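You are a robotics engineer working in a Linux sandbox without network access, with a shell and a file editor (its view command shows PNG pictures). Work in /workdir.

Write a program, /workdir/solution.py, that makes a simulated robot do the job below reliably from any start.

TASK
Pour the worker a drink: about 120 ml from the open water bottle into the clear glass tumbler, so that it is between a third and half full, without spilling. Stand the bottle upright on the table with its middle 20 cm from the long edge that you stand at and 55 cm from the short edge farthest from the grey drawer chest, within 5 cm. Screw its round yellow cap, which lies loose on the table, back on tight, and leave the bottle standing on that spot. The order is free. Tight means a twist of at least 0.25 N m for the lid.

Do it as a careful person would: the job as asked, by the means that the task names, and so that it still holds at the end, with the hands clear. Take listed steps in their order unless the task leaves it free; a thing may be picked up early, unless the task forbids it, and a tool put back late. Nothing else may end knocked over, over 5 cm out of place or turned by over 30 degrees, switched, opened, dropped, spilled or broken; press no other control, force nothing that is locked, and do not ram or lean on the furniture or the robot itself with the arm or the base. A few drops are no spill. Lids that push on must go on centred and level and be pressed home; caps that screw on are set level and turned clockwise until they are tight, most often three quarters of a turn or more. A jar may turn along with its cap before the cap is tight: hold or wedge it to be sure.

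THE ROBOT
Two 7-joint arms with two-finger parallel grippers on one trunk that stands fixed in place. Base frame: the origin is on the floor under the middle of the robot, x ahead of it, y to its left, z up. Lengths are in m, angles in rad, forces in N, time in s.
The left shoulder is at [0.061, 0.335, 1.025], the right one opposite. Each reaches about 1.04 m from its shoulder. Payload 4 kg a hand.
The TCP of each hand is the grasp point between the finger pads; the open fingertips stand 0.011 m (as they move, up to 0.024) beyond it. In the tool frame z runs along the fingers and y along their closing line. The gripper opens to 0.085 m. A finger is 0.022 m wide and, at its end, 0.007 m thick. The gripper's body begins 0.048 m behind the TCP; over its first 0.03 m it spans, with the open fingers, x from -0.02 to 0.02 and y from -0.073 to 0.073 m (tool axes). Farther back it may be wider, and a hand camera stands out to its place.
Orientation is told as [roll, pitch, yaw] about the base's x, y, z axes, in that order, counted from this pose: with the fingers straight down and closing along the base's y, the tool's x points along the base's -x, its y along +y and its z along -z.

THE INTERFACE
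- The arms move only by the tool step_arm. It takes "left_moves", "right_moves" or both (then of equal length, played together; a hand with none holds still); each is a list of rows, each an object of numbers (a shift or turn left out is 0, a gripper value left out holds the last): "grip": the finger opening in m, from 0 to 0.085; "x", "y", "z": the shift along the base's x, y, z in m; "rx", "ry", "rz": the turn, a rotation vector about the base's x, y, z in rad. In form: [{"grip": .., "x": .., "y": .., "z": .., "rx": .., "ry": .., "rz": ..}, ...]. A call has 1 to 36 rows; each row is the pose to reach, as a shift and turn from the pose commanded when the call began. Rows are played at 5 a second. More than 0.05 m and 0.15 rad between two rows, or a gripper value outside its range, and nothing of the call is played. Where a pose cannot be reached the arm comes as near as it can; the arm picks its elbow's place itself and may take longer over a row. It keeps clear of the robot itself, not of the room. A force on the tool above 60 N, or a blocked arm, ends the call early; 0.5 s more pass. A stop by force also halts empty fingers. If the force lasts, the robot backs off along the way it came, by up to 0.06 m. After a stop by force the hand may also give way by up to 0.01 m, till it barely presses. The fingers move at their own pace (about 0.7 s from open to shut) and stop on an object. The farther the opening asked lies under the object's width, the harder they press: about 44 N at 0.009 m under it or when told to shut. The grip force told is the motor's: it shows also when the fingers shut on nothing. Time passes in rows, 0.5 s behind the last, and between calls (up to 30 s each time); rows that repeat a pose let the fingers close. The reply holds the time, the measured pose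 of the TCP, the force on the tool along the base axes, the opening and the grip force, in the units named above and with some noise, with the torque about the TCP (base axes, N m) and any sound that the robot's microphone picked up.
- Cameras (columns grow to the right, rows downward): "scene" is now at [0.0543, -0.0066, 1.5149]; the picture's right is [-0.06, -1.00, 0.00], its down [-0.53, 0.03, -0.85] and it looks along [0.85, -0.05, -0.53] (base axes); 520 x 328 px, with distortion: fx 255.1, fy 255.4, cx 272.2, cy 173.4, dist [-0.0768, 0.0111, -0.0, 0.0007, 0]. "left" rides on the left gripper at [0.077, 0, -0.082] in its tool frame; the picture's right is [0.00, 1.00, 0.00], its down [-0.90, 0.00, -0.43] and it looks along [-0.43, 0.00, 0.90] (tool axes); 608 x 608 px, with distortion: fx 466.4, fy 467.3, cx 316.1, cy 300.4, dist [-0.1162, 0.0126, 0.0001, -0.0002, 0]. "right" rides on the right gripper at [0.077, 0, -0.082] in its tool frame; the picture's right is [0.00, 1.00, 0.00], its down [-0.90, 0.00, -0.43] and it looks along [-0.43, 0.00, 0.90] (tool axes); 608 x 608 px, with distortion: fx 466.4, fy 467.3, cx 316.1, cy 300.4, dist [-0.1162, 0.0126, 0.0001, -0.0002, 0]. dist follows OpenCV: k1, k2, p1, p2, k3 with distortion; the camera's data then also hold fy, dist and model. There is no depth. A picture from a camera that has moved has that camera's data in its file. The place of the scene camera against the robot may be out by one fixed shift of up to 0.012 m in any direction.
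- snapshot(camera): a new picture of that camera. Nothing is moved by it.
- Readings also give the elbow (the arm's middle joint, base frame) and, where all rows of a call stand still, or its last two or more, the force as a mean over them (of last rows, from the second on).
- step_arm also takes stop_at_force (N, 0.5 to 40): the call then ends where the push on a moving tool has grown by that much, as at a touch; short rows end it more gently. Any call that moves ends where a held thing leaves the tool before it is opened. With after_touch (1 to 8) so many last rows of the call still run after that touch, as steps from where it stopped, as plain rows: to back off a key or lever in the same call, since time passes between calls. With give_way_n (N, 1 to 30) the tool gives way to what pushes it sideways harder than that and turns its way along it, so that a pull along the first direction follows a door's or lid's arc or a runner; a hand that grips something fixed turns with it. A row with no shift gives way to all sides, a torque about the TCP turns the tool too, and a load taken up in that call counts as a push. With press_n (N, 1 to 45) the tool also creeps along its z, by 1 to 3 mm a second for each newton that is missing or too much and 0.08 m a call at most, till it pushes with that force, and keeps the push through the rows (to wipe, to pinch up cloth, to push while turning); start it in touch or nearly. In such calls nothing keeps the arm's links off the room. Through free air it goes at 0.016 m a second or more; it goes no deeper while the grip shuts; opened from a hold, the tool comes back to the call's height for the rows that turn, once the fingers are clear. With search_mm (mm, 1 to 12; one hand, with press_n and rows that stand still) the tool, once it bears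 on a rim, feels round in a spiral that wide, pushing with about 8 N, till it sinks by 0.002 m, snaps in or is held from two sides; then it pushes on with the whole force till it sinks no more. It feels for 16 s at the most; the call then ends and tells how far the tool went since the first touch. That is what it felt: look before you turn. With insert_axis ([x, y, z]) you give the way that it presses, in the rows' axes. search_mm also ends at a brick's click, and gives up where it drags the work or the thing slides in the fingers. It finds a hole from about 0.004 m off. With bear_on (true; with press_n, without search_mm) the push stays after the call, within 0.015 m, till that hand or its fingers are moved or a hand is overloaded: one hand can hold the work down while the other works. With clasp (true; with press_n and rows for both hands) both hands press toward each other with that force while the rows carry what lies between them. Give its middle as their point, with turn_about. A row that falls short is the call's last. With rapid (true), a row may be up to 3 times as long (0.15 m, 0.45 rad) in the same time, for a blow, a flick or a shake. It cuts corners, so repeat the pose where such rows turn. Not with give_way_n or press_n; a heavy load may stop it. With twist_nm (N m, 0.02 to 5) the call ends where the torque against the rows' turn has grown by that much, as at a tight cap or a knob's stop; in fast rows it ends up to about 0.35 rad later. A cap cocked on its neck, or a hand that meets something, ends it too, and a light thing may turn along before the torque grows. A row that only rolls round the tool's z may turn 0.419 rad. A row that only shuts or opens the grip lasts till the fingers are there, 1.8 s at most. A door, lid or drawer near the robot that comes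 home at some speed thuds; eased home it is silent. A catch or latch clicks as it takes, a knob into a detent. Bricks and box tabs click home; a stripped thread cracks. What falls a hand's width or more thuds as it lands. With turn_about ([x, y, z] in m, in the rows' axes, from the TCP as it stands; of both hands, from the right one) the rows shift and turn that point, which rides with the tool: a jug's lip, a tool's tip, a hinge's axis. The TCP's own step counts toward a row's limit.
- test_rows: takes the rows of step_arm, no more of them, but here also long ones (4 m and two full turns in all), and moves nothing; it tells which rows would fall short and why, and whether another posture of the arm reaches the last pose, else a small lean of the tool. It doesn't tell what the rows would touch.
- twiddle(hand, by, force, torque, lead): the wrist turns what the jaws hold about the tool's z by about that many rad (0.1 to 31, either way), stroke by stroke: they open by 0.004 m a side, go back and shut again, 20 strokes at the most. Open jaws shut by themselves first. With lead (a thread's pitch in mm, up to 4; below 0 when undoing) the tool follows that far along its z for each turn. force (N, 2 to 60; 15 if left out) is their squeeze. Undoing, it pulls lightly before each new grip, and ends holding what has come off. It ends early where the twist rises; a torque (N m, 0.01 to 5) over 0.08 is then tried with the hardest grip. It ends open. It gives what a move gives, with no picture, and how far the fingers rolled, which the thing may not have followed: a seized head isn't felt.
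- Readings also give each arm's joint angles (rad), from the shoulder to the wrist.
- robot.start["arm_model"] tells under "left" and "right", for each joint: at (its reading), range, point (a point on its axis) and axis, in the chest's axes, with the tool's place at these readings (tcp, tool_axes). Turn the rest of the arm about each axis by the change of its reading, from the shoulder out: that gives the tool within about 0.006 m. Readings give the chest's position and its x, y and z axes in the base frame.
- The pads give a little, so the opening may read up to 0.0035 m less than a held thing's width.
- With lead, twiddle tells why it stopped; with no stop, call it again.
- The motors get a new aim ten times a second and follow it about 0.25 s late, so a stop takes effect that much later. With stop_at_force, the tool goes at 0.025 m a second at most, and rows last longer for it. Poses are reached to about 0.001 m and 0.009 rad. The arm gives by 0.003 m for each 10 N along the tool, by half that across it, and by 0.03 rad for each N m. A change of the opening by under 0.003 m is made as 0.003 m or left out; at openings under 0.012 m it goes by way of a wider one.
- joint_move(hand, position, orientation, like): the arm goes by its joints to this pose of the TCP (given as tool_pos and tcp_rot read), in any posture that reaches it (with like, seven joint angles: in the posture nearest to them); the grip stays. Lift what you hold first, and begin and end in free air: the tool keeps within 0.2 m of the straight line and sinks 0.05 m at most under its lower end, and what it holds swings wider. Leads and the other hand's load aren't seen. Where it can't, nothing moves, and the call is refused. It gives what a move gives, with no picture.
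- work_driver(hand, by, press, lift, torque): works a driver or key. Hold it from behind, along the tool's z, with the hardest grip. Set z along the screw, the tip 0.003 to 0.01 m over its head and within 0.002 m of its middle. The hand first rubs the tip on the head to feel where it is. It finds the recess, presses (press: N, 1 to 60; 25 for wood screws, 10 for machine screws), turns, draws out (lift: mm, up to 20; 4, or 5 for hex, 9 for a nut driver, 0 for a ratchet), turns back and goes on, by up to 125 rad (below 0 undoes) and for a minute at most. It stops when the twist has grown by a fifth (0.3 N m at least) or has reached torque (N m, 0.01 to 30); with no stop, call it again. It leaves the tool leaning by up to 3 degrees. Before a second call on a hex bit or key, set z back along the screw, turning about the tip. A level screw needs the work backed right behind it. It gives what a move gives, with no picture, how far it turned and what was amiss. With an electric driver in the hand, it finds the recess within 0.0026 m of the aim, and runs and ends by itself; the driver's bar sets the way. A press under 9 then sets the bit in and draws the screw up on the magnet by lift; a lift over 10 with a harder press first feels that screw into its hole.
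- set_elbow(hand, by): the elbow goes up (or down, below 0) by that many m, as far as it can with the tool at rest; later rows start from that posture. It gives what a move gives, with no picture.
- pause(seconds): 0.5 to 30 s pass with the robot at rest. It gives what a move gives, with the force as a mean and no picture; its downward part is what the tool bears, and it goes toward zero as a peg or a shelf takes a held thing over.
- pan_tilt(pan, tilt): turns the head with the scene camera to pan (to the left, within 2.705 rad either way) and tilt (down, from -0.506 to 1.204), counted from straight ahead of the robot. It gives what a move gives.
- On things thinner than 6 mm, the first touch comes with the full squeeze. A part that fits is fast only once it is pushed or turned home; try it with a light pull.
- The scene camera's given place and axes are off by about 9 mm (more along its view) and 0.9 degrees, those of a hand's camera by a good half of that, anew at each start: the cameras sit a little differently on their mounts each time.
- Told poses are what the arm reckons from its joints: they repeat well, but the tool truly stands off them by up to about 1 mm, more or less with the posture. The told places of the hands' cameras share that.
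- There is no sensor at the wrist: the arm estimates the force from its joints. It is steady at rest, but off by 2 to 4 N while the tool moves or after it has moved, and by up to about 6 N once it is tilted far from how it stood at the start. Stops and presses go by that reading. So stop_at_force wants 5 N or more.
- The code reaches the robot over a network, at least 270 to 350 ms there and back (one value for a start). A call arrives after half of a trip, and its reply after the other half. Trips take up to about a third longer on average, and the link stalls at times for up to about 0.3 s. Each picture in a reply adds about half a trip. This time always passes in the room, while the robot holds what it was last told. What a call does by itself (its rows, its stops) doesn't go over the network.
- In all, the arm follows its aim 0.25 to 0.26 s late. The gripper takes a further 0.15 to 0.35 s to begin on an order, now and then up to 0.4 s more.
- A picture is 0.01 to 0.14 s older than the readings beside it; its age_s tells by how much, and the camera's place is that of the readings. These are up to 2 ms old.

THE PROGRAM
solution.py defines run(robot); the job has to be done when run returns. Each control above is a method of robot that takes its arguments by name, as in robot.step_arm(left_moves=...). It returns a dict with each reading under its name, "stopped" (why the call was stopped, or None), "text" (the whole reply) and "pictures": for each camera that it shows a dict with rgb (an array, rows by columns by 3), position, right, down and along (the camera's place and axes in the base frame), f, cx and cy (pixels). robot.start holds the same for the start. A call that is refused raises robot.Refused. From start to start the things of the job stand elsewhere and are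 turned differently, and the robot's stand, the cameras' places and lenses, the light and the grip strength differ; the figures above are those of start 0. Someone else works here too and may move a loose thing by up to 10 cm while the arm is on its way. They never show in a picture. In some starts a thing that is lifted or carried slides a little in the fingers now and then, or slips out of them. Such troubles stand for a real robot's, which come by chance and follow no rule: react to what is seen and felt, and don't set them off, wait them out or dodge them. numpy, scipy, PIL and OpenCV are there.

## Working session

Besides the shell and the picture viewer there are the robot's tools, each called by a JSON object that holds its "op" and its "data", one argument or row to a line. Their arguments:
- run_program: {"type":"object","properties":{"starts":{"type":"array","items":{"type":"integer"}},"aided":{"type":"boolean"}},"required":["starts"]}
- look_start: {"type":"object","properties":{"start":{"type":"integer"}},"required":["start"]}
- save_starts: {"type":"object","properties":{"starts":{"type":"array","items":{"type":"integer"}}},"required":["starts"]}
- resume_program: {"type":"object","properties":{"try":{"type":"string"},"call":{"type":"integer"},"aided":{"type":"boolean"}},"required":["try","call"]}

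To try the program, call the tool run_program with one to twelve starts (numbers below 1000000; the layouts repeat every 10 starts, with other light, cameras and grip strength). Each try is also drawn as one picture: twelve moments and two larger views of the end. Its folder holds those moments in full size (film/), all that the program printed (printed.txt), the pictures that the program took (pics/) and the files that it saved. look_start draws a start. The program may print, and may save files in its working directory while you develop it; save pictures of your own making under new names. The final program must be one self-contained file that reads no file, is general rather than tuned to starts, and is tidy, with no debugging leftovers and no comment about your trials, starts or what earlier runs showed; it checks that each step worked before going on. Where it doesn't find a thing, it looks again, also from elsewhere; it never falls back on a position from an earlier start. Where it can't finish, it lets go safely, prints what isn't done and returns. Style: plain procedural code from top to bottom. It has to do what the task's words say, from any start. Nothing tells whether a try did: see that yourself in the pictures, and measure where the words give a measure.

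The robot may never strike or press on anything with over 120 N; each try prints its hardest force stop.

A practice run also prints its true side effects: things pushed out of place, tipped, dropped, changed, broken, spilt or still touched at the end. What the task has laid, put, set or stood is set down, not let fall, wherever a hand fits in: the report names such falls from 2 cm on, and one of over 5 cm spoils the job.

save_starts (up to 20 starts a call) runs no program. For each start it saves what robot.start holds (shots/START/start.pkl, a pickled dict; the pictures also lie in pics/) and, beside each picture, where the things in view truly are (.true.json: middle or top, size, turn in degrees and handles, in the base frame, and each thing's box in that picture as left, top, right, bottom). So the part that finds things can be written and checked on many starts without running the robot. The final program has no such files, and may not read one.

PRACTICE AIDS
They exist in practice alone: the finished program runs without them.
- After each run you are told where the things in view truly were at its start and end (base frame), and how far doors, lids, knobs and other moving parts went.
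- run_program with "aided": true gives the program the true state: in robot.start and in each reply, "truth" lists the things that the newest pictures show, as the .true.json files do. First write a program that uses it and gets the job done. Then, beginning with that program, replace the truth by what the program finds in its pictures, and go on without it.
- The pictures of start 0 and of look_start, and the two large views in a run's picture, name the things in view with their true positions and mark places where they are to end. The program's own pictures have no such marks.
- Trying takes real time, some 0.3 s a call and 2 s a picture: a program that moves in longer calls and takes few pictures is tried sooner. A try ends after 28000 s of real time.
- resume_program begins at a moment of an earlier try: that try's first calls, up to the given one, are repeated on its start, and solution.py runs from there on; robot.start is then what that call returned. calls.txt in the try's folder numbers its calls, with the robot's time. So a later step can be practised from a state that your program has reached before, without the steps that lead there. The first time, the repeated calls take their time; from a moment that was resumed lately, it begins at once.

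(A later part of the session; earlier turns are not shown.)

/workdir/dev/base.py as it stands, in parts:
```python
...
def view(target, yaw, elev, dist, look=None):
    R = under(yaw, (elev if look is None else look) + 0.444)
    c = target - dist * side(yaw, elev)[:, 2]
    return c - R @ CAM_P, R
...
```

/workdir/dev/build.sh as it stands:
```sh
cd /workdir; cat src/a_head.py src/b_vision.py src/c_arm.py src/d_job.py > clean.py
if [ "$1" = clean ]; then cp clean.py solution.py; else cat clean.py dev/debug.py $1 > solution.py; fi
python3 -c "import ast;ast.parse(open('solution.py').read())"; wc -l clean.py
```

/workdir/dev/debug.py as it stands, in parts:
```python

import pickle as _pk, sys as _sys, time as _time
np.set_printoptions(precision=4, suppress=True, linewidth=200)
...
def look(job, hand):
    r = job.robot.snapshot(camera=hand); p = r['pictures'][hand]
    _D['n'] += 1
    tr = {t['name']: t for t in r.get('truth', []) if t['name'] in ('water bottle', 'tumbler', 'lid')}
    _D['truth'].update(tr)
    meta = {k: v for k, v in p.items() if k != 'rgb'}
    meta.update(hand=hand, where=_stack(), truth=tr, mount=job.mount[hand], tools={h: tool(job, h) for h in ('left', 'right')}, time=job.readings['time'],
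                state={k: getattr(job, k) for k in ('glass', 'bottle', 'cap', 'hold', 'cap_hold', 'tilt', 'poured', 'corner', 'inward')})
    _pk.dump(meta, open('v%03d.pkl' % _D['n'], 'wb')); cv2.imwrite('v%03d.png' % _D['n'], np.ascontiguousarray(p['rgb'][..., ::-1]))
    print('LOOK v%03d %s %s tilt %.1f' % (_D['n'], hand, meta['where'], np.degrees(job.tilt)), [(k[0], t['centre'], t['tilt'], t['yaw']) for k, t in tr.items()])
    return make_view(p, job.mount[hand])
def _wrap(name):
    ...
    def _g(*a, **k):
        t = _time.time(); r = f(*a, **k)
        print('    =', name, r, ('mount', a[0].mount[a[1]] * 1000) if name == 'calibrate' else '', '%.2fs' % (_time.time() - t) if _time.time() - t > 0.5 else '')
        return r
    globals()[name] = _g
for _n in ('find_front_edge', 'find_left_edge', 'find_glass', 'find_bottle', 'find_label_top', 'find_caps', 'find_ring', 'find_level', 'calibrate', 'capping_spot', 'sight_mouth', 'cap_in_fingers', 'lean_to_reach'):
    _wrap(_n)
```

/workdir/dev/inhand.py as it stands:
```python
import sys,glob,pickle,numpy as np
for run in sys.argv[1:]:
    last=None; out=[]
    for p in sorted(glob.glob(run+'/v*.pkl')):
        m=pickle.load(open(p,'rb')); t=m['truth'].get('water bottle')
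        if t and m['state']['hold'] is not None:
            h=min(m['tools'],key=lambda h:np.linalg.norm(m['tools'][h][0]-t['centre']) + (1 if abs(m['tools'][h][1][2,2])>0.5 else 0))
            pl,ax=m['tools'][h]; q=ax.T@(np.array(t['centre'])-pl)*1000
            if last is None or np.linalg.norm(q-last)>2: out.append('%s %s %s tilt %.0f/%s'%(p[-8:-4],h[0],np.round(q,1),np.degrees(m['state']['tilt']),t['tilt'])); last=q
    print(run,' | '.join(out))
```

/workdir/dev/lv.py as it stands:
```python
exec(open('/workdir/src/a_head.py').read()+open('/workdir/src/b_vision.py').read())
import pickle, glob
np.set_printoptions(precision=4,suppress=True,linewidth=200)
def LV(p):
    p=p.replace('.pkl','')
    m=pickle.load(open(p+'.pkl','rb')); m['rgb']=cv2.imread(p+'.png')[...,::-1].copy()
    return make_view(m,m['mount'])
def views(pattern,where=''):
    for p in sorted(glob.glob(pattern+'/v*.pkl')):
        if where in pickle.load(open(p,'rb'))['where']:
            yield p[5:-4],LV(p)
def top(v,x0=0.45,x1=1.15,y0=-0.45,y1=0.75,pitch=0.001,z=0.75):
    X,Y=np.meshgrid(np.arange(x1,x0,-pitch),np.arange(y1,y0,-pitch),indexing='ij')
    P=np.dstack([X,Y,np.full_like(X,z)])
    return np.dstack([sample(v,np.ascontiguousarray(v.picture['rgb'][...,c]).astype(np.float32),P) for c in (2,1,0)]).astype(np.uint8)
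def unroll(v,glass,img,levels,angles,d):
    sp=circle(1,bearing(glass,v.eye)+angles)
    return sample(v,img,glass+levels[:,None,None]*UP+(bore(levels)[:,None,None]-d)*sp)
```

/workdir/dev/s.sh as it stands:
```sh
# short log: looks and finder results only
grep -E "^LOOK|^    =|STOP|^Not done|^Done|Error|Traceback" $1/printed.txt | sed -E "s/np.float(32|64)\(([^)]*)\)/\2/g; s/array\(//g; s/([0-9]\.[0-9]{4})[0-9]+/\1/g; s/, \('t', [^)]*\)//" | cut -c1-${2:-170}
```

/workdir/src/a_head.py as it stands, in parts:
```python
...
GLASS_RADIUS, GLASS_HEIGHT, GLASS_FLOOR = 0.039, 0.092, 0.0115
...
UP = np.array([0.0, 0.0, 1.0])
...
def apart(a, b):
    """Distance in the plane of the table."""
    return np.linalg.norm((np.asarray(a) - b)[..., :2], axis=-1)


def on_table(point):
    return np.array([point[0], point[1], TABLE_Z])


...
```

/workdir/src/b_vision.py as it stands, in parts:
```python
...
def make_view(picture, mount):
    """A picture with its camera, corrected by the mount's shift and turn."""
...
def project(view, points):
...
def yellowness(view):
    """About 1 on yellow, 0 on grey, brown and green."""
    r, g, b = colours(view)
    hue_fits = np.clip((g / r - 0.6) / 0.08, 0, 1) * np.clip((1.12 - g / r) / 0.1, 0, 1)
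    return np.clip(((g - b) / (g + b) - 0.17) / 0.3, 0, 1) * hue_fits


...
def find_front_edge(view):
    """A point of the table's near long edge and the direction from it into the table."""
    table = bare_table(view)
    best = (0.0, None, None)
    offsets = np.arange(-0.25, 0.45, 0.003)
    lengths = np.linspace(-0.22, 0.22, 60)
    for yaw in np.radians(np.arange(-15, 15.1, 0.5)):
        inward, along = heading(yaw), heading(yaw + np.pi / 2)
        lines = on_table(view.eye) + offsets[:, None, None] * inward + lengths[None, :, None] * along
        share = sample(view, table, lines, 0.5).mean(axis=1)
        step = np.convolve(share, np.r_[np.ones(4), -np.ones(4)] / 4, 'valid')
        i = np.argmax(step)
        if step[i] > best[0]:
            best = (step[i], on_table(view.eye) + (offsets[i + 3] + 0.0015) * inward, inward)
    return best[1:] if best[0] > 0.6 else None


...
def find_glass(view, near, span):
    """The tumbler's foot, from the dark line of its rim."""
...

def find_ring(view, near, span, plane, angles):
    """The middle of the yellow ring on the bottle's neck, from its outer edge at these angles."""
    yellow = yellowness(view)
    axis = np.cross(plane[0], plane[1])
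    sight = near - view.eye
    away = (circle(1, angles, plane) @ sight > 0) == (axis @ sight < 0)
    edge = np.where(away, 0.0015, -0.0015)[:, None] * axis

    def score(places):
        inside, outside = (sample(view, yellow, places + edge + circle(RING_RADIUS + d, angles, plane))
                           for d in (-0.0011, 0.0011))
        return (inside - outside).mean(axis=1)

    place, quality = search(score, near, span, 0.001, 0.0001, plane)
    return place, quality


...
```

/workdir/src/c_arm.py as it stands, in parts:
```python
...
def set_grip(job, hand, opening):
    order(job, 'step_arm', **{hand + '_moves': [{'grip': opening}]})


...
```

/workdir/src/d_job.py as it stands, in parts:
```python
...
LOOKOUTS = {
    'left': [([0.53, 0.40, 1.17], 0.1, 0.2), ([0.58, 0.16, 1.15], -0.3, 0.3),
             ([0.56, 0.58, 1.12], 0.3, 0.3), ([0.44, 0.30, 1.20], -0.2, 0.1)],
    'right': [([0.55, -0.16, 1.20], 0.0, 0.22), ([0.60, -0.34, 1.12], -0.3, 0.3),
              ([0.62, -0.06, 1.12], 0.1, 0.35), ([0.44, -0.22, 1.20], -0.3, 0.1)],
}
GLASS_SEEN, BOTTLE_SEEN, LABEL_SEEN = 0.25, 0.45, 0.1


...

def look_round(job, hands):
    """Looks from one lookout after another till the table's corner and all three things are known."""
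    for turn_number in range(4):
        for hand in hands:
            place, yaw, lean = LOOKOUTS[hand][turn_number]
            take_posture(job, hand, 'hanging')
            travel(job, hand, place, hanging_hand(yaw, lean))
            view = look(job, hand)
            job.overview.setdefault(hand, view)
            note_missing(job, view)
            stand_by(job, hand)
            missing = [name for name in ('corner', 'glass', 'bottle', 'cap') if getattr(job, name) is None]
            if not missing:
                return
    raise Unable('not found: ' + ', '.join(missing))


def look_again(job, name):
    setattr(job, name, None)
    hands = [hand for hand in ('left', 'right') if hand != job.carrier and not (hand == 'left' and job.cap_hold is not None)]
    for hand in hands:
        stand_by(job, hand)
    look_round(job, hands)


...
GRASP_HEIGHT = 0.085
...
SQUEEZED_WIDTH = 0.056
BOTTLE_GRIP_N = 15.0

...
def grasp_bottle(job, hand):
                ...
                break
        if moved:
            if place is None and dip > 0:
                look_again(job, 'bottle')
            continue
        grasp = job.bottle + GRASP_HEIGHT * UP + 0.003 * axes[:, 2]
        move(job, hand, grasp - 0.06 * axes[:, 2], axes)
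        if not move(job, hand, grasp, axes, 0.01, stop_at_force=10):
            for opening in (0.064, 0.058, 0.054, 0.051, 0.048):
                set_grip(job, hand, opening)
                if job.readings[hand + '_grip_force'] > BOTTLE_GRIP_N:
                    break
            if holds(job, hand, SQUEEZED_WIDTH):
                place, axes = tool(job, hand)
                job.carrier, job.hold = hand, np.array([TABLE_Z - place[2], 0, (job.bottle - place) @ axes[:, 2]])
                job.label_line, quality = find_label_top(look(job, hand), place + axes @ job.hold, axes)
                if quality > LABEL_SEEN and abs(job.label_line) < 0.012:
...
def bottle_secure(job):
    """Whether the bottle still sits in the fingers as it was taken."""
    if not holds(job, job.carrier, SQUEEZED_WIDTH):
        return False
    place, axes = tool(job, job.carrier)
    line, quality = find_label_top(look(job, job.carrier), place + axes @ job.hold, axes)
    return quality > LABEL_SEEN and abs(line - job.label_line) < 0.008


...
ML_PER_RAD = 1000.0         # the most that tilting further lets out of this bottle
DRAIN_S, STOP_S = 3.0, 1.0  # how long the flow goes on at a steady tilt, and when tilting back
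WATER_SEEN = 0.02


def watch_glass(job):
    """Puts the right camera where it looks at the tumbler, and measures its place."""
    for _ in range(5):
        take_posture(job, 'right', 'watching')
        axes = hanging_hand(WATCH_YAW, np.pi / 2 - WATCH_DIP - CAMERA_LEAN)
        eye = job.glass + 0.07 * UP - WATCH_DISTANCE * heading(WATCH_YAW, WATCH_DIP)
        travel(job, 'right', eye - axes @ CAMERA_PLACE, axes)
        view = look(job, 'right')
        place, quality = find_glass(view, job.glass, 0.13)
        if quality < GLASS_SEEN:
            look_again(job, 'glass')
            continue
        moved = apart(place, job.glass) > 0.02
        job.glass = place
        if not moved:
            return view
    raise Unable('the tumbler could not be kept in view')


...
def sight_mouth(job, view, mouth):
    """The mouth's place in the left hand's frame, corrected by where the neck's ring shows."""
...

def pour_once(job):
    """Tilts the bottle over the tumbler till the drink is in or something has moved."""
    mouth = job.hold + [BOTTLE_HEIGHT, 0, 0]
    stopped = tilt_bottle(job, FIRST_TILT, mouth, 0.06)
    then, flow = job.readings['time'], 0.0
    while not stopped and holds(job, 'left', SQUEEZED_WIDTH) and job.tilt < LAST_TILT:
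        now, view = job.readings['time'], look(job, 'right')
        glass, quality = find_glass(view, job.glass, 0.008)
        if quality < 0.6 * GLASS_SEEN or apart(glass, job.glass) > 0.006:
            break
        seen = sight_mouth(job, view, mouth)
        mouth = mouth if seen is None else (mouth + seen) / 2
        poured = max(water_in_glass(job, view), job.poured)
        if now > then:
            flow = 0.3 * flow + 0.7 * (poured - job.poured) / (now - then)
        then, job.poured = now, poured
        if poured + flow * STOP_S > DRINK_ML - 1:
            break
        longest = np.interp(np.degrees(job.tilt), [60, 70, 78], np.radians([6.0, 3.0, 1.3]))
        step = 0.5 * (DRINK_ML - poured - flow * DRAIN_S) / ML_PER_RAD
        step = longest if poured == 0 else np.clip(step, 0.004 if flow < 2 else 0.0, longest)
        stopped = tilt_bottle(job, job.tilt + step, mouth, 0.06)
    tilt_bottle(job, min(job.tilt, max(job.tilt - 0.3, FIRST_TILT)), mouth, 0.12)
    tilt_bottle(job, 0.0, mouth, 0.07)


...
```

```bash
cd /workdir; python3 - <<'E'
b=open('src/b_vision.py').read()
b=b.replace("return best[1:] if best[0] > 0.6 else None","return best[1:] if best[0] > 0.4 else None")
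open('src/b_vision.py','w').write(b)
c=open('src/c_arm.py').read()
c=c.replace("[{'grip': opening}]})","[{'grip': opening}] * 4})")
open('src/c_arm.py','w').write(c)
d=open('src/d_job.py').read()
d=d.replace("[([0.53, 0.40, 1.17], 0.1, 0.2)","[([0.50, 0.40, 1.17], 0.1, 0.2)").replace("[([0.55, -0.16, 1.20], 0.0, 0.22)","[([0.53, -0.16, 1.20], 0.0, 0.22)")
d=d.replace("0.25, 0.45, 0.1\n","0.3, 0.45, 0.2\n").replace("WATER_SEEN = 0.02\n","WATER_SEEN = 0.025\n").replace("BOTTLE_GRIP_N = 15.0","BOTTLE_GRIP_N = 17.0")
d=d.replace("for opening in (0.064, 0.058, 0.054, 0.051, 0.048):","for opening in (0.064, 0.056, 0.052, 0.049, 0.046):")
d=d.replace('''    """Whether the bottle still sits in the fingers as it was taken."""''','''    """Whether the bottle still sits well in the fingers; takes note of a small slide."""''')
d=d.replace('''    return quality > LABEL_SEEN and abs(line - job.label_line) < 0.008
''','''    if quality < LABEL_SEEN:
        return False
    job.hold[0] += line - job.label_line
    return abs(job.hold[0] + GRASP_HEIGHT) < 0.008
''')
d=d.replace('''        place, quality = find_glass(view, job.glass, 0.13)
        if quality < GLASS_SEEN:
            look_again(job, 'glass')
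            continue
        moved = apart(place, job.glass) > 0.02
        job.glass = place
        if not moved:
            return view
''','''        place = find_glass(view, job.glass, 0.13)[0]
        sight = place + GLASS_HEIGHT * UP - view.eye
        place, quality = max((find_glass(view, place + share * sight, 0.004) for share in np.arange(-0.06, 0.061, 0.01)),
                             key=lambda found: found[1])
        if quality < GLASS_SEEN:
            look_again(job, 'glass')
            continue
        moved = apart(place, job.glass) > 0.02
        job.glass = on_table(place)
        if not moved:
            # The rim's known size tells how high the camera really is.
            job.mount['right'][:3] += view.axes.T @ (job.glass - place)
            return make_view(view.picture, job.mount['right'])
''')
d=d.replace("        seen = sight_mouth(job, view, mouth)\n","        seen = sight_mouth(job, view, mouth) if job.tilt > 1.25 else None\n")
d=d.replace("DRAIN_S, STOP_S = 3.0, 1.0","DRAIN_S, STOP_S = 2.8, 0.7")
open('src/d_job.py','w').write(d)
g=open('dev/debug.py').read()
g=g.replace("mount=job.mount[hand],","mount=job.mount[hand].copy(),")
g=g.replace("        t = _time.time(); r = f(*a, **k)\n","        t = _time.time(); r = f(*a, **k)\n        if name == 'find_glass' and a[2] == 0.004: return r\n")
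g=g.replace("'lean_to_reach')","'lean_to_reach', 'tighten_cap', 'seat_cap')")
g+='''
_run = run
def run(robot):
    try:
        _run(robot)
    finally:
        print(('.' * 100 + '\\n') * 0)
'''
open('dev/debug.py','w').write(g)
E
sed -i '/^_run = run/,$d' dev/debug.py
python3 - <<'E'
g=open('/workdir/dev/debug.py').read()
# detailed log goes to a file, so that the reply stays short
g=g.replace("import pickle as _pk","_log = open('log.txt', 'w')\n_print = print\ndef print(*a, **k):\n    _print(*a, file=_log, flush=True)\n    if str(a[0]).startswith(('Done', 'Not done')): _print(*a)\nimport pickle as _pk")
open('/workdir/dev/debug.py','w').write(g)
E
sed -i 's/printed.txt/log.txt/' dev/s.sh; sh dev/build.sh
```

```text
1102 clean.py
```

{"op": "run_program", "data": {
  "starts": [1,2],
  "aided": true
}}

```text
start 1: the program ran to its end; ended at 404 s after 211 calls; force stops 0; side effects: none; picture: runs/012_start1/film.png
truly, at the start (base frame, m): water bottle middle [0.715, 0.009, 0.856], turned 100.0 degrees; tumbler middle [0.655, -0.247, 0.796], turned 76.0 degrees; table marking spot top [0.75, 0.23, 0.75], turned -90.0 degrees
truly, at the end (base frame, m): water bottle middle [0.698, 0.09, 0.856], turned 109.0 degrees; tumbler middle [0.655, -0.247, 0.796], turned 76.0 degrees; table marking spot top [0.75, 0.23, 0.75], turned -90.0 degrees; left marking template middle [0.565, 0.375, 0.759], turned -5.0 degrees; left insole middle [0.601, 0.397, 0.755], turned -3.0 degrees; pen middle [0.574, 0.158, 0.755], turned -63.0 degrees; marked left insole middle [0.889, -0.203, 0.818], turned 177.0 degrees; marked left insole middle [0.895, -0.206, 0.824], turned 176.0 degrees; left insole middle [0.643, 0.521, 0.791], turned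 0.0 degrees; marked left insole middle [0.882, -0.196, 0.805], turned -179.0 degrees; left insole middle [0.637, 0.523, 0.785], turned 0.0 degrees; marked left insole middle [0.895, -0.201, 0.812], turned 177.0 degrees; lid middle [0.696, 0.271, 0.756], turned -60.0 degrees; left insole middle [0.636, 0.539, 0.78], turned -2.0 degrees; marked left insole middle [0.896, -0.193, 0.799], turned -180.0 degrees; marked left insole middle [0.891, -0.191, 0.793], turned -179.0 degrees
Not done: screw the cap on, stand the bottle on its spot (the cap could not be set on the neck).

start 2: the program ran to its end; ended at 345 s after 195 calls; force stops 0; side effects: none; picture: runs/012_start2/film.png
truly, at the start (base frame, m): water bottle middle [0.771, -0.048, 0.856], turned -174.0 degrees; tumbler middle [0.701, -0.227, 0.796], turned -118.0 degrees; table marking spot top [0.8, 0.23, 0.75], turned -90.0 degrees; pen middle [0.624, 0.158, 0.755], turned -63.0 degrees; left marking template middle [0.615, 0.375, 0.759], turned -5.0 degrees
truly, at the end (base frame, m): water bottle middle [0.679, 0.253, 0.856], turned -150.0 degrees; tumbler middle [0.701, -0.227, 0.796], turned -118.0 degrees; table marking spot top [0.8, 0.23, 0.75], turned -90.0 degrees; left marking template middle [0.615, 0.375, 0.759], turned -5.0 degrees; left insole middle [0.651, 0.397, 0.755], turned -3.0 degrees; pen middle [0.624, 0.158, 0.755], turned -63.0 degrees; left insole middle [0.693, 0.521, 0.791], turned 0.0 degrees; left insole middle [0.687, 0.523, 0.785], turned 0.0 degrees
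Not done: screw the cap on, stand the bottle on its spot (not found: bottle).
```

```bash
cd /workdir; cat > dev/s.py <<'E'
# compact log: python3 dev/s.py RUN [from_view] [to_view] [m]  (m: with moves)
import sys,re
run=sys.argv[1]; a=int(sys.argv[2]) if len(sys.argv)>2 else 0; b=int(sys.argv[3]) if len(sys.argv)>3 else 999; moves='m' in sys.argv[4:]
n=0; out=[]
for l in open(run+'/log.txt'):
    l=re.sub(r'np.float(32|64)\(([^)]*)\)',r'\2',l.rstrip()); l=l.replace('array(','').replace('])',']'); l=re.sub(r'(\d\.\d{4})\d+',r'\1',l); l=re.sub(r' +',' ',l).replace(', 0.75 ]',']').replace(', ',',')
    if l.startswith('LOOK'):
        n=int(l[6:9])
        if a<=n<=b:
            p=l.split(' ',6); w=p[3].split('/')[-1]
            want='l' if 'cap' in w else 'w' if 'bottle' in w or 'neck' in w else 't' if 'glass' in w else ''
            tr=' '.join(m.group(0) for m in re.finditer(r"\('(.)',.*?\)",p[6]) if m.group(1) in want or (w=='look_round'))
            out.append('\n%s %s %s %s %s'%(p[1],p[2][0],w,p[5] if p[5]!='0.0' else '',tr.replace("'",'')))
    elif a<=n<=b:
        if l.startswith(' ='):
            if 'pour_once' in out[-1:][0:1].__str__() and ('find_glass' in l or 'find_ring' in l): out[-1]+=''; continue
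            out[-1:]=[(out[-1] if out else '')+l.replace('find_','')]
        elif 'STOP' in l or 'heard' in l or moves or not l.startswith(' '):
            p=l.split(' ')
            if l.startswith(' '): p[3]='/'.join(p[3].split('/')[-2:])
            out.append('\n '+re.sub(r' q\[.*?\]','',' '.join(p))[:260])
print(''.join(out))
E
python3 dev/s.py runs/012_start1 7 | cut -c1-200
```

```text
v007 l fetch_cap  (l,[0.684,0.269,0.756],0,-90.0) = caps [[0.6847,0.2693]]
v008 r watch_glass  (t,[0.655,-0.247,0.796],0,76.0) = glass ([ 0.6585,-0.2396],0.3531)
v009 l sight_bottle  (w,[0.715,0.009,0.856],0,100.0) = bottle ([0.7175,0.0092],1.0449)
v010 l sight_bottle  (w,[0.715,0.009,0.856],0,100.0) = bottle ([0.7165,0.0082],0.7317)
v011 l grasp_bottle  (w,[0.716,0.009,0.857],0,100.0) = label_top (-2.2560e-08,0.3051)
v012 l bottle_secure  (w,[0.716,0.009,0.881],0,100.0) = label_top (1.3034e-08,0.3161)
v013 l bottle_secure  (w,[0.69,-0.107,0.881],0,111.0) = label_top (0.0005,0.2990)
v014 r watch_glass  (t,[0.655,-0.247,0.796],0,76.0) = glass ([ 0.655 ,-0.2445],0.4640)
v015 r pour_once 45.0  = level (0.0737,0.0080)
v016 r pour_once 51.0  = level (0.0737,0.0079)
v017 r pour_once 57.0  = level (0.0740,0.0073)
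v018 r pour_once 63.0  = level (0.0735,0.0078)
v019 r pour_once 68.1  = level (0.0737,0.0077)
v020 r pour_once 71.7  = sight_mouth None = level (0.0737,0.0072)
v021 r pour_once 74.3  = sight_mouth [ 0.1282 0. -0.0045] = level (0.0735,0.0074)
v022 r pour_once 76.4  = sight_mouth [ 0.1284 0. -0.0056] = level (0.0742,0.0078)
v023 r pour_once 78.0  = sight_mouth [ 0.1295 0. -0.0066] = level (0.0735,0.0072)
v024 r pour_once 79.3  = sight_mouth [ 0.1286 0. -0.0063] = level (0.0735,0.0077)
v025 r pour_once 80.6  = sight_mouth [ 0.1281 0. -0.0058] = level (0.0737,0.0082)
v026 r pour_once 81.9  = sight_mouth [ 0.1278 0. -0.0059] = level (0.0737,0.0070)
v027 r pour_once 83.2  = sight_mouth [ 0.1287 0. -0.0066] = level (0.0160,0.0112)
v028 r pour_once 84.5  = sight_mouth [ 0.128 0. -0.0062] = level (0.0140,0.0203)
v029 r pour_once 85.8  = sight_mouth [ 0.1286 0. -0.0069] = level (0.0165,0.0246)
v030 r pour_once 87.1  = sight_mouth [ 0.1282 0. -0.0068] = level (0.0245,0.0506)
v031 r pour_once 88.1  = sight_mouth [ 0.1288 0. -0.007 ] = level (0.0315,0.0555)
v032 r pour_once 88.6  = sight_mouth [ 0.1285 0. -0.0065] = level (0.0365,0.0652)
v033 r pour_once 88.9  = sight_mouth [ 0.1291 0. -0.007 ] = level (0.0410,0.0656)
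v034 r pour_once 88.9  = sight_mouth [ 0.129 0. -0.0068] = level (0.0430,0.0740)
v035 r pour_once 88.9  = sight_mouth [ 0.1288 0. -0.0066] = level (0.0450,0.0692)
v036 r pour_once 88.9  = sight_mouth [ 0.1282 0. -0.0066] = level (0.0462,0.0708)
v037 r pour_once 88.9  = sight_mouth [ 0.1286 0. -0.0064] = level (0.0462,0.0731)
v038 r pour_once 89.1  = sight_mouth [ 0.129 0. -0.0067] = level (0.0475,0.0687)
v039 l bottle_secure  (w,[0.692,-0.108,0.881],0,114.0) = label_top (-0.0009,0.3067)
v040 r watch_glass  (t,[0.655,-0.247,0.796],0,76.0) = glass ([ 0.6551,-0.2447],0.3992) = level (0.0465,0.0733)
v041 l bottle_secure  (w,[0.692,-0.108,0.881],0,114.0) = label_top (2.3730e-08,0.3262)
v042 l bottle_secure  (w,[0.697,0.09,0.882],0,108.0) = label_top (-8.2570e-09,0.3201)
v043 l sight_bottle  (w,[0.698,0.09,0.856],0,108.0) = bottle ([0.7001,0.0901],0.9583)
v044 r sight_bottle  (w,[0.698,0.09,0.856],0,108.0) = bottle ([0.6971,0.0886],0.8609)
v045 r sight_bottle  (w,[0.698,0.09,0.856],0,108.0) = bottle ([0.6956,0.0891],0.5708)
v046 r grasp_bottle  (w,[0.698,0.09,0.857],0,108.0) = label_top (0.0004,0.2805)
v047 l sight_cap  (l,[0.684,0.269,0.756],0,-90.0) = caps [[0.6846,0.2687]] = caps [[0.6846,0.2687]]
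v048 l sight_cap  (l,[0.684,0.269,0.756],0,-90.0) = caps [[0.6845,0.269 ]] = caps [[0.6845,0.269 ]]
v049 l sight_cap  (l,[0.684,0.269,0.756],0,-90.0) = caps [[0.6844,0.2691]] = caps [[0.6844,0.2691]] = calibrate [0.6845 0.2689 0.7565] ('mount',[ 4.5435,-0.9374,0.1466,0.4357,2.118 ,-0.062 ])
v050 l pick_cap  (l,[0.684,0.269,0.756],0,-90.0) = caps [[0.6845,0.2686]] = capping_spot [0.6847 0.2694 0.75 ]
v051 l cap_in_fingers  (l,[0.684,0.269,0.777],0,-90.0) = caps [[0.6847,0.2698,0.7705]] = cap_in_fingers [-0.0006 -0.0008 0.0259] 1.46s
  273.0 l cap_bottle/move p[0.6842,0.2686,0.9641] F[0.3,-0.3,0.8] T-0.23 o0.0227 g0.0 STOP stopped in row 10 (left hand): the held thing left the tool; the commanded pose is now the measured one ['hea
v052 l sight_cap  (l,[0.696,0.271,0.756],180,-60.0) = caps []
v053 l look_round  (w,[0.698,0.09,0.857],0,109.0) (t,[0.655,-0.247,0.796],0,76.0) (l,[0.696,0.271,0.756],180,-60.0) = caps [[0.6942,0.2693]]
v054 l sight_cap  (l,[0.696,0.271,0.756],180,-60.0) = caps []
v055 l look_round  (w,[0.698,0.09,0.857],0,109.0) (t,[0.655,-0.247,0.796],0,76.0) (l,[0.696,0.271,0.756],180,-60.0) = caps [[0.6943,0.2695]]
v056 l sight_cap  (l,[0.696,0.271,0.756],180,-60.0) = caps []
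v057 l look_round  (w,[0.698,0.09,0.857],0,109.0) (t,[0.655,-0.247,0.796],0,76.0) (l,[0.696,0.271,0.756],180,-60.0) = caps [[0.6942,0.2694],[1.0751,0.585 ]]
v058 l sight_cap  (l,[0.696,0.271,0.756],180,-60.0) = caps []
v059 l look_round  (w,[0.698,0.09,0.857],0,109.0) (t,[0.655,-0.247,0.796],0,76.0) (l,[0.696,0.271,0.756],180,-60.0) = caps [[0.6942,0.2692]]
v060 l sight_cap  (l,[0.696,0.271,0.756],180,-60.0) = caps []
v061 l look_round  (w,[0.698,0.09,0.857],0,109.0) (t,[0.655,-0.247,0.796],0,76.0) (l,[0.696,0.271,0.756],180,-60.0) = caps [[0.6941,0.2694]]
v062 l sight_cap  (l,[0.696,0.271,0.756],180,-60.0) = caps []
v063 l look_round  (w,[0.698,0.09,0.857],0,109.0) (t,[0.655,-0.247,0.796],0,76.0) (l,[0.696,0.271,0.756],180,-60.0) = caps [[0.6941,0.2691]]
v064 l sight_cap  (l,[0.696,0.271,0.756],180,-60.0) = caps []
v065 l look_round  (w,[0.698,0.09,0.857],0,109.0) (t,[0.655,-0.247,0.796],0,76.0) (l,[0.696,0.271,0.756],180,-60.0) = caps [[0.6942,0.2696]]
 Not done: screw the cap on,stand the bottle on its spot (the cap could not be set on the neck).
```

```bash
cd /workdir; python3 dev/s.py runs/012_start2 33 | cut -c1-220; grep -B6 -A2 "left the tool" runs/012_start1/log.txt | cut -c1-330 | sed -E 's/ q\[[^]]*\]//'
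```

```text
v033 r pour_once 88.9  = sight_mouth [ 0.1388 0. -0.0021] = level (0.0400,0.0616)
v034 r pour_once 88.9  = sight_mouth [ 0.1391 0. -0.0023] = level (0.0430,0.0610)
v035 r pour_once 88.9  = sight_mouth [ 0.1389 0. -0.0025] = level (0.0437,0.0661)
v036 r pour_once 89.0  = sight_mouth [ 0.1384 0. -0.0024] = level (0.0447,0.0542)
v037 r pour_once 89.1  = sight_mouth [ 0.1385 0. -0.0021] = level (0.0465,0.0579)
v038 r pour_once 89.1  = sight_mouth [ 0.1385 0. -0.0023] = level (0.0465,0.0625)
v039 r pour_once 89.3  = sight_mouth [ 0.1386 0. -0.0023] = level (0.0467,0.0674)
v040 r pour_once 89.6  = sight_mouth [ 0.1388 0. -0.0023] = level (0.0482,0.0657)
v041 l bottle_secure  (w,[0.736,-0.096,0.871],0,-160.0) = label_top (-0.0019,0.4000)
v042 r watch_glass  (t,[0.701,-0.227,0.796],0,-118.0) = glass ([ 0.7011,-0.2331],0.4061) = level (0.0477,0.0686)
v043 l bottle_secure  (w,[0.737,-0.096,0.883],0,-160.0) = label_top (-0.0015,0.3991)
v044 l bottle_secure  (w,[0.75,0.101,0.881],0,-165.0) = label_top (-0.0024,0.3900)
v045 l sight_bottle  (w,[0.75,0.101,0.856],0,-166.0) = bottle ([0.7489,0.1 ],1.0426)
v046 r sight_bottle  (w,[0.75,0.101,0.856],0,-166.0) = bottle ([0.7534,0.1085],1.0931)
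v047 r sight_bottle  (w,[0.75,0.101,0.856],0,-166.0) = bottle ([0.7604,0.1075],0.4418)
v048 r sight_bottle  (w,[0.75,0.101,0.856],0,-166.0) = bottle ([0.7534,0.108 ],0.9457)
v049 r sight_bottle  (w,[0.75,0.101,0.856],0,-166.0) = bottle ([0.7599,0.108 ],0.4348)
v050 r sight_bottle  (w,[0.75,0.101,0.856],0,-166.0) = bottle ([0.7534,0.108 ],1.0142)
v051 r sight_bottle  (w,[0.75,0.101,0.856],0,-166.0) = bottle ([0.7599,0.1075],0.4510)
  220.9 r grasp_bottle/set_grip p[0.7618,0.1092,0.8348] F[0.0,0.1,-2.2] T0.2 o0.0588 g0.1 STOP stopped in row 4 (right hand): the held thing left the tool; the commanded pose is now the measured one ['stopped in row 4 (r
v052 r grasp_bottle  (w,[0.75,0.104,0.857],0,-163.0) = label_top (-0.0075,0.4000)
v053 l sight_cap  (l,[0.68,0.25,0.756],0,-90.0) = caps [[0.6785,0.2501]] = caps [[0.6785,0.2501]]
v054 l sight_cap  (l,[0.68,0.25,0.756],0,-90.0) = caps [[0.6784,0.2501]] = caps [[0.6784,0.2501]]
v055 l sight_cap  (l,[0.68,0.25,0.756],0,-90.0) = caps [[0.6783,0.2497]] = caps [[0.6783,0.2497]] = calibrate [0.6785 0.2499 0.7565] ('mount',[-0.8565,-1.3233,0.048 ,0.6354,-0.3877,0.0038])
v056 l pick_cap  (l,[0.68,0.25,0.756],0,-90.0) = caps [[0.6776,0.2498]] = capping_spot [0.6786 0.2506 0.75 ]
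v057 l cap_in_fingers  (l,[0.68,0.249,0.776],0,-90.0) = caps [[0.678 ,0.2492,0.77 ]] = cap_in_fingers [-0.0013 0.0005 0.0261] 1.17s
v058 l cap_in_fingers  (l,[0.678,0.249,0.99],0,-172.0) = caps [] = cap_in_fingers None 1.06s
v059 r bottle_secure  (w,[0.75,0.103,0.881],0,-163.0) = label_top (-0.0069,0.4000)
v060 r bottle_secure  (w,[0.667,0.242,0.88],8,-150.0) = label_top (0.0115,0.0739)
v061 r sight_bottle  (w,[0.679,0.253,0.856],0,-150.0) = bottle ([0.6814,0.2611],1.0868)
v062 r sight_bottle  (w,[0.679,0.253,0.856],0,-150.0) = bottle ([0.7749,0.3456],0.4765)
v063 r sight_bottle  (w,[0.679,0.253,0.856],0,-150.0) = bottle ([0.7809,0.4701],0.2447)
v064 r look_round  (w,[0.679,0.253,0.856],0,-150.0) (t,[0.701,-0.227,0.796],0,-118.0) (l,[0.678,0.249,0.99],0,-172.0) = bottle ([ 1.0391,-0.3106],0.3604)
v065 r look_round  (w,[0.679,0.253,0.856],0,-150.0) (t,[0.701,-0.227,0.796],0,-118.0) (l,[0.678,0.249,0.99],0,-172.0) = bottle ([ 1.0246,-0.3264],0.3299)
v066 r look_round  (w,[0.679,0.253,0.856],0,-150.0) (t,[0.701,-0.227,0.796],0,-118.0) (l,[0.678,0.249,0.99],0,-172.0) = bottle ([ 1.0321,-0.2925],0.2582)
v067 r look_round  (w,[0.679,0.253,0.856],0,-150.0) (t,[0.701,-0.227,0.796],0,-118.0) (l,[0.678,0.248,0.99],0,-172.0) = bottle ([ 1.0246,-0.3129],0.3938)
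 Not done: screw the cap on,stand the bottle on its spot (not found: bottle).
  336.8 l let_go_of_cap/move p[0.6782,0.2503,0.989] F[0.4,-1.5,2.1] T0.21 o0.0316 g42.3 STOP stopped in row 14 (left hand): the force on the tool changed by as much as was asked; the commanded pose now lies on the row's 
  338.9 l let_go_of_cap/set_grip p[0.6782,0.2504,0.9891] F[0.5,-1.4,1.7] T0.21 o0.0504 g0.2 ['heard: thud,thud']
   267.8 l cap_bottle/pick_cap/set_grip  p[0.6846, 0.2689, 0.7759] F[-1.2, -1.1, 0.2] T-0.12 o0.0317 g20.5  
   269.6 l cap_bottle/pick_cap/move  p[0.6852, 0.2691, 0.7964] F[0.9, -0.7, -0.3] T-0.22 o0.0317 g20.2  
    = capping_spot [0.6847 0.2694 0.75  ]  
LOOK v051 left cap_bottle/cap_in_fingers tilt 0.0 [('w', [0.698, 0.09, 0.857], 0, 108.0), ('t', [0.655, -0.247, 0.796], 0, 76.0), ('l', [0.684, 0.269, 0.777], 0, -90.0)]
    = find_caps [array([0.6847, 0.2698, 0.7705])]  
    = cap_in_fingers [-0.0006 -0.0008  0.0259]  1.46s
   273.0 l cap_bottle/move  p[0.6842, 0.2686, 0.9641] F[0.3, -0.3, 0.8] T-0.23 o0.0227 g0.0 STOP stopped in row 10 (left hand): the held thing left the tool; the commanded pose is now the measured one ['heard: thud', 'stopped in row 10 (left hand): the held thing left the tool; the commanded
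   275.3 l cap_bottle/let_go_of_cap/set_grip  p[0.6841, 0.2682, 0.9642] F[0.2, -0.6, -1.2] T-0.2 o0.0500 g0.2  
   277.6 l cap_bottle/let_go_of_cap/set_grip  p[0.6841, 0.2682, 0.9642] F[0.2, -0.6, -1.3] T-0.19 o0.0850 g0.1  
```

```bash
cd /workdir; cat > /tmp/b.py <<'E'
exec(open('dev/lv.py').read())
def crop(p,c=None,h=0.035):
    v=LV(p); c=np.array(v.picture['truth']['lid']['centre']); u,w=project(v,c); r=int(h*v.picture['f']/np.linalg.norm(c-v.eye))
    im=cv2.getRectSubPix(np.ascontiguousarray(v.picture['rgb'][...,::-1]),(2*r,2*r),(float(u),float(w)))
    y=cv2.getRectSubPix((yellowness(v)*255).astype(np.uint8),(2*r,2*r),(float(u),float(w)))
    return np.vstack([cv2.resize(im,(200,200),interpolation=cv2.INTER_CUBIC),cv2.cvtColor(cv2.resize(y,(200,200)),cv2.COLOR_GRAY2BGR)])
a=np.hstack([crop(p) for p in ('runs/012_start1/v047','runs/012_start1/v052','runs/012_start1/v053','runs/012_start1/v051','runs/012_start2/v058','runs/009_start0/v007')])
b=np.hstack([cv2.resize(cv2.imread('runs/012_start2/v%03d.png'%n),(400,400),interpolation=cv2.INTER_AREA) for n in (47,60,62)])
cv2.imwrite('pics/m.png',np.vstack([a,b]))
E
python3 /tmp/b.py; python3 dev/inhand.py runs/012_start?
```

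```text
runs/012_start1 v011 l [22.1 -0.9 -3.3] tilt 0/0 | v031 l [21.2  0.8 -4.3] tilt 88/88 | v046 r [22.2  0.3  0.5] tilt 0/0
runs/012_start2 v011 l [21.8 -0.8 -0.4] tilt 0/0 | v023 l [19.9 -0.1 -0.1] tilt 78/78 | v043 l [21.8 -0.2 -1.3] tilt 0/0 | v052 r [ 21.7  -1.6 -12.9] tilt 0/0 | v060 r [ 20.9  -1.1 -16.2] tilt 0/8
```

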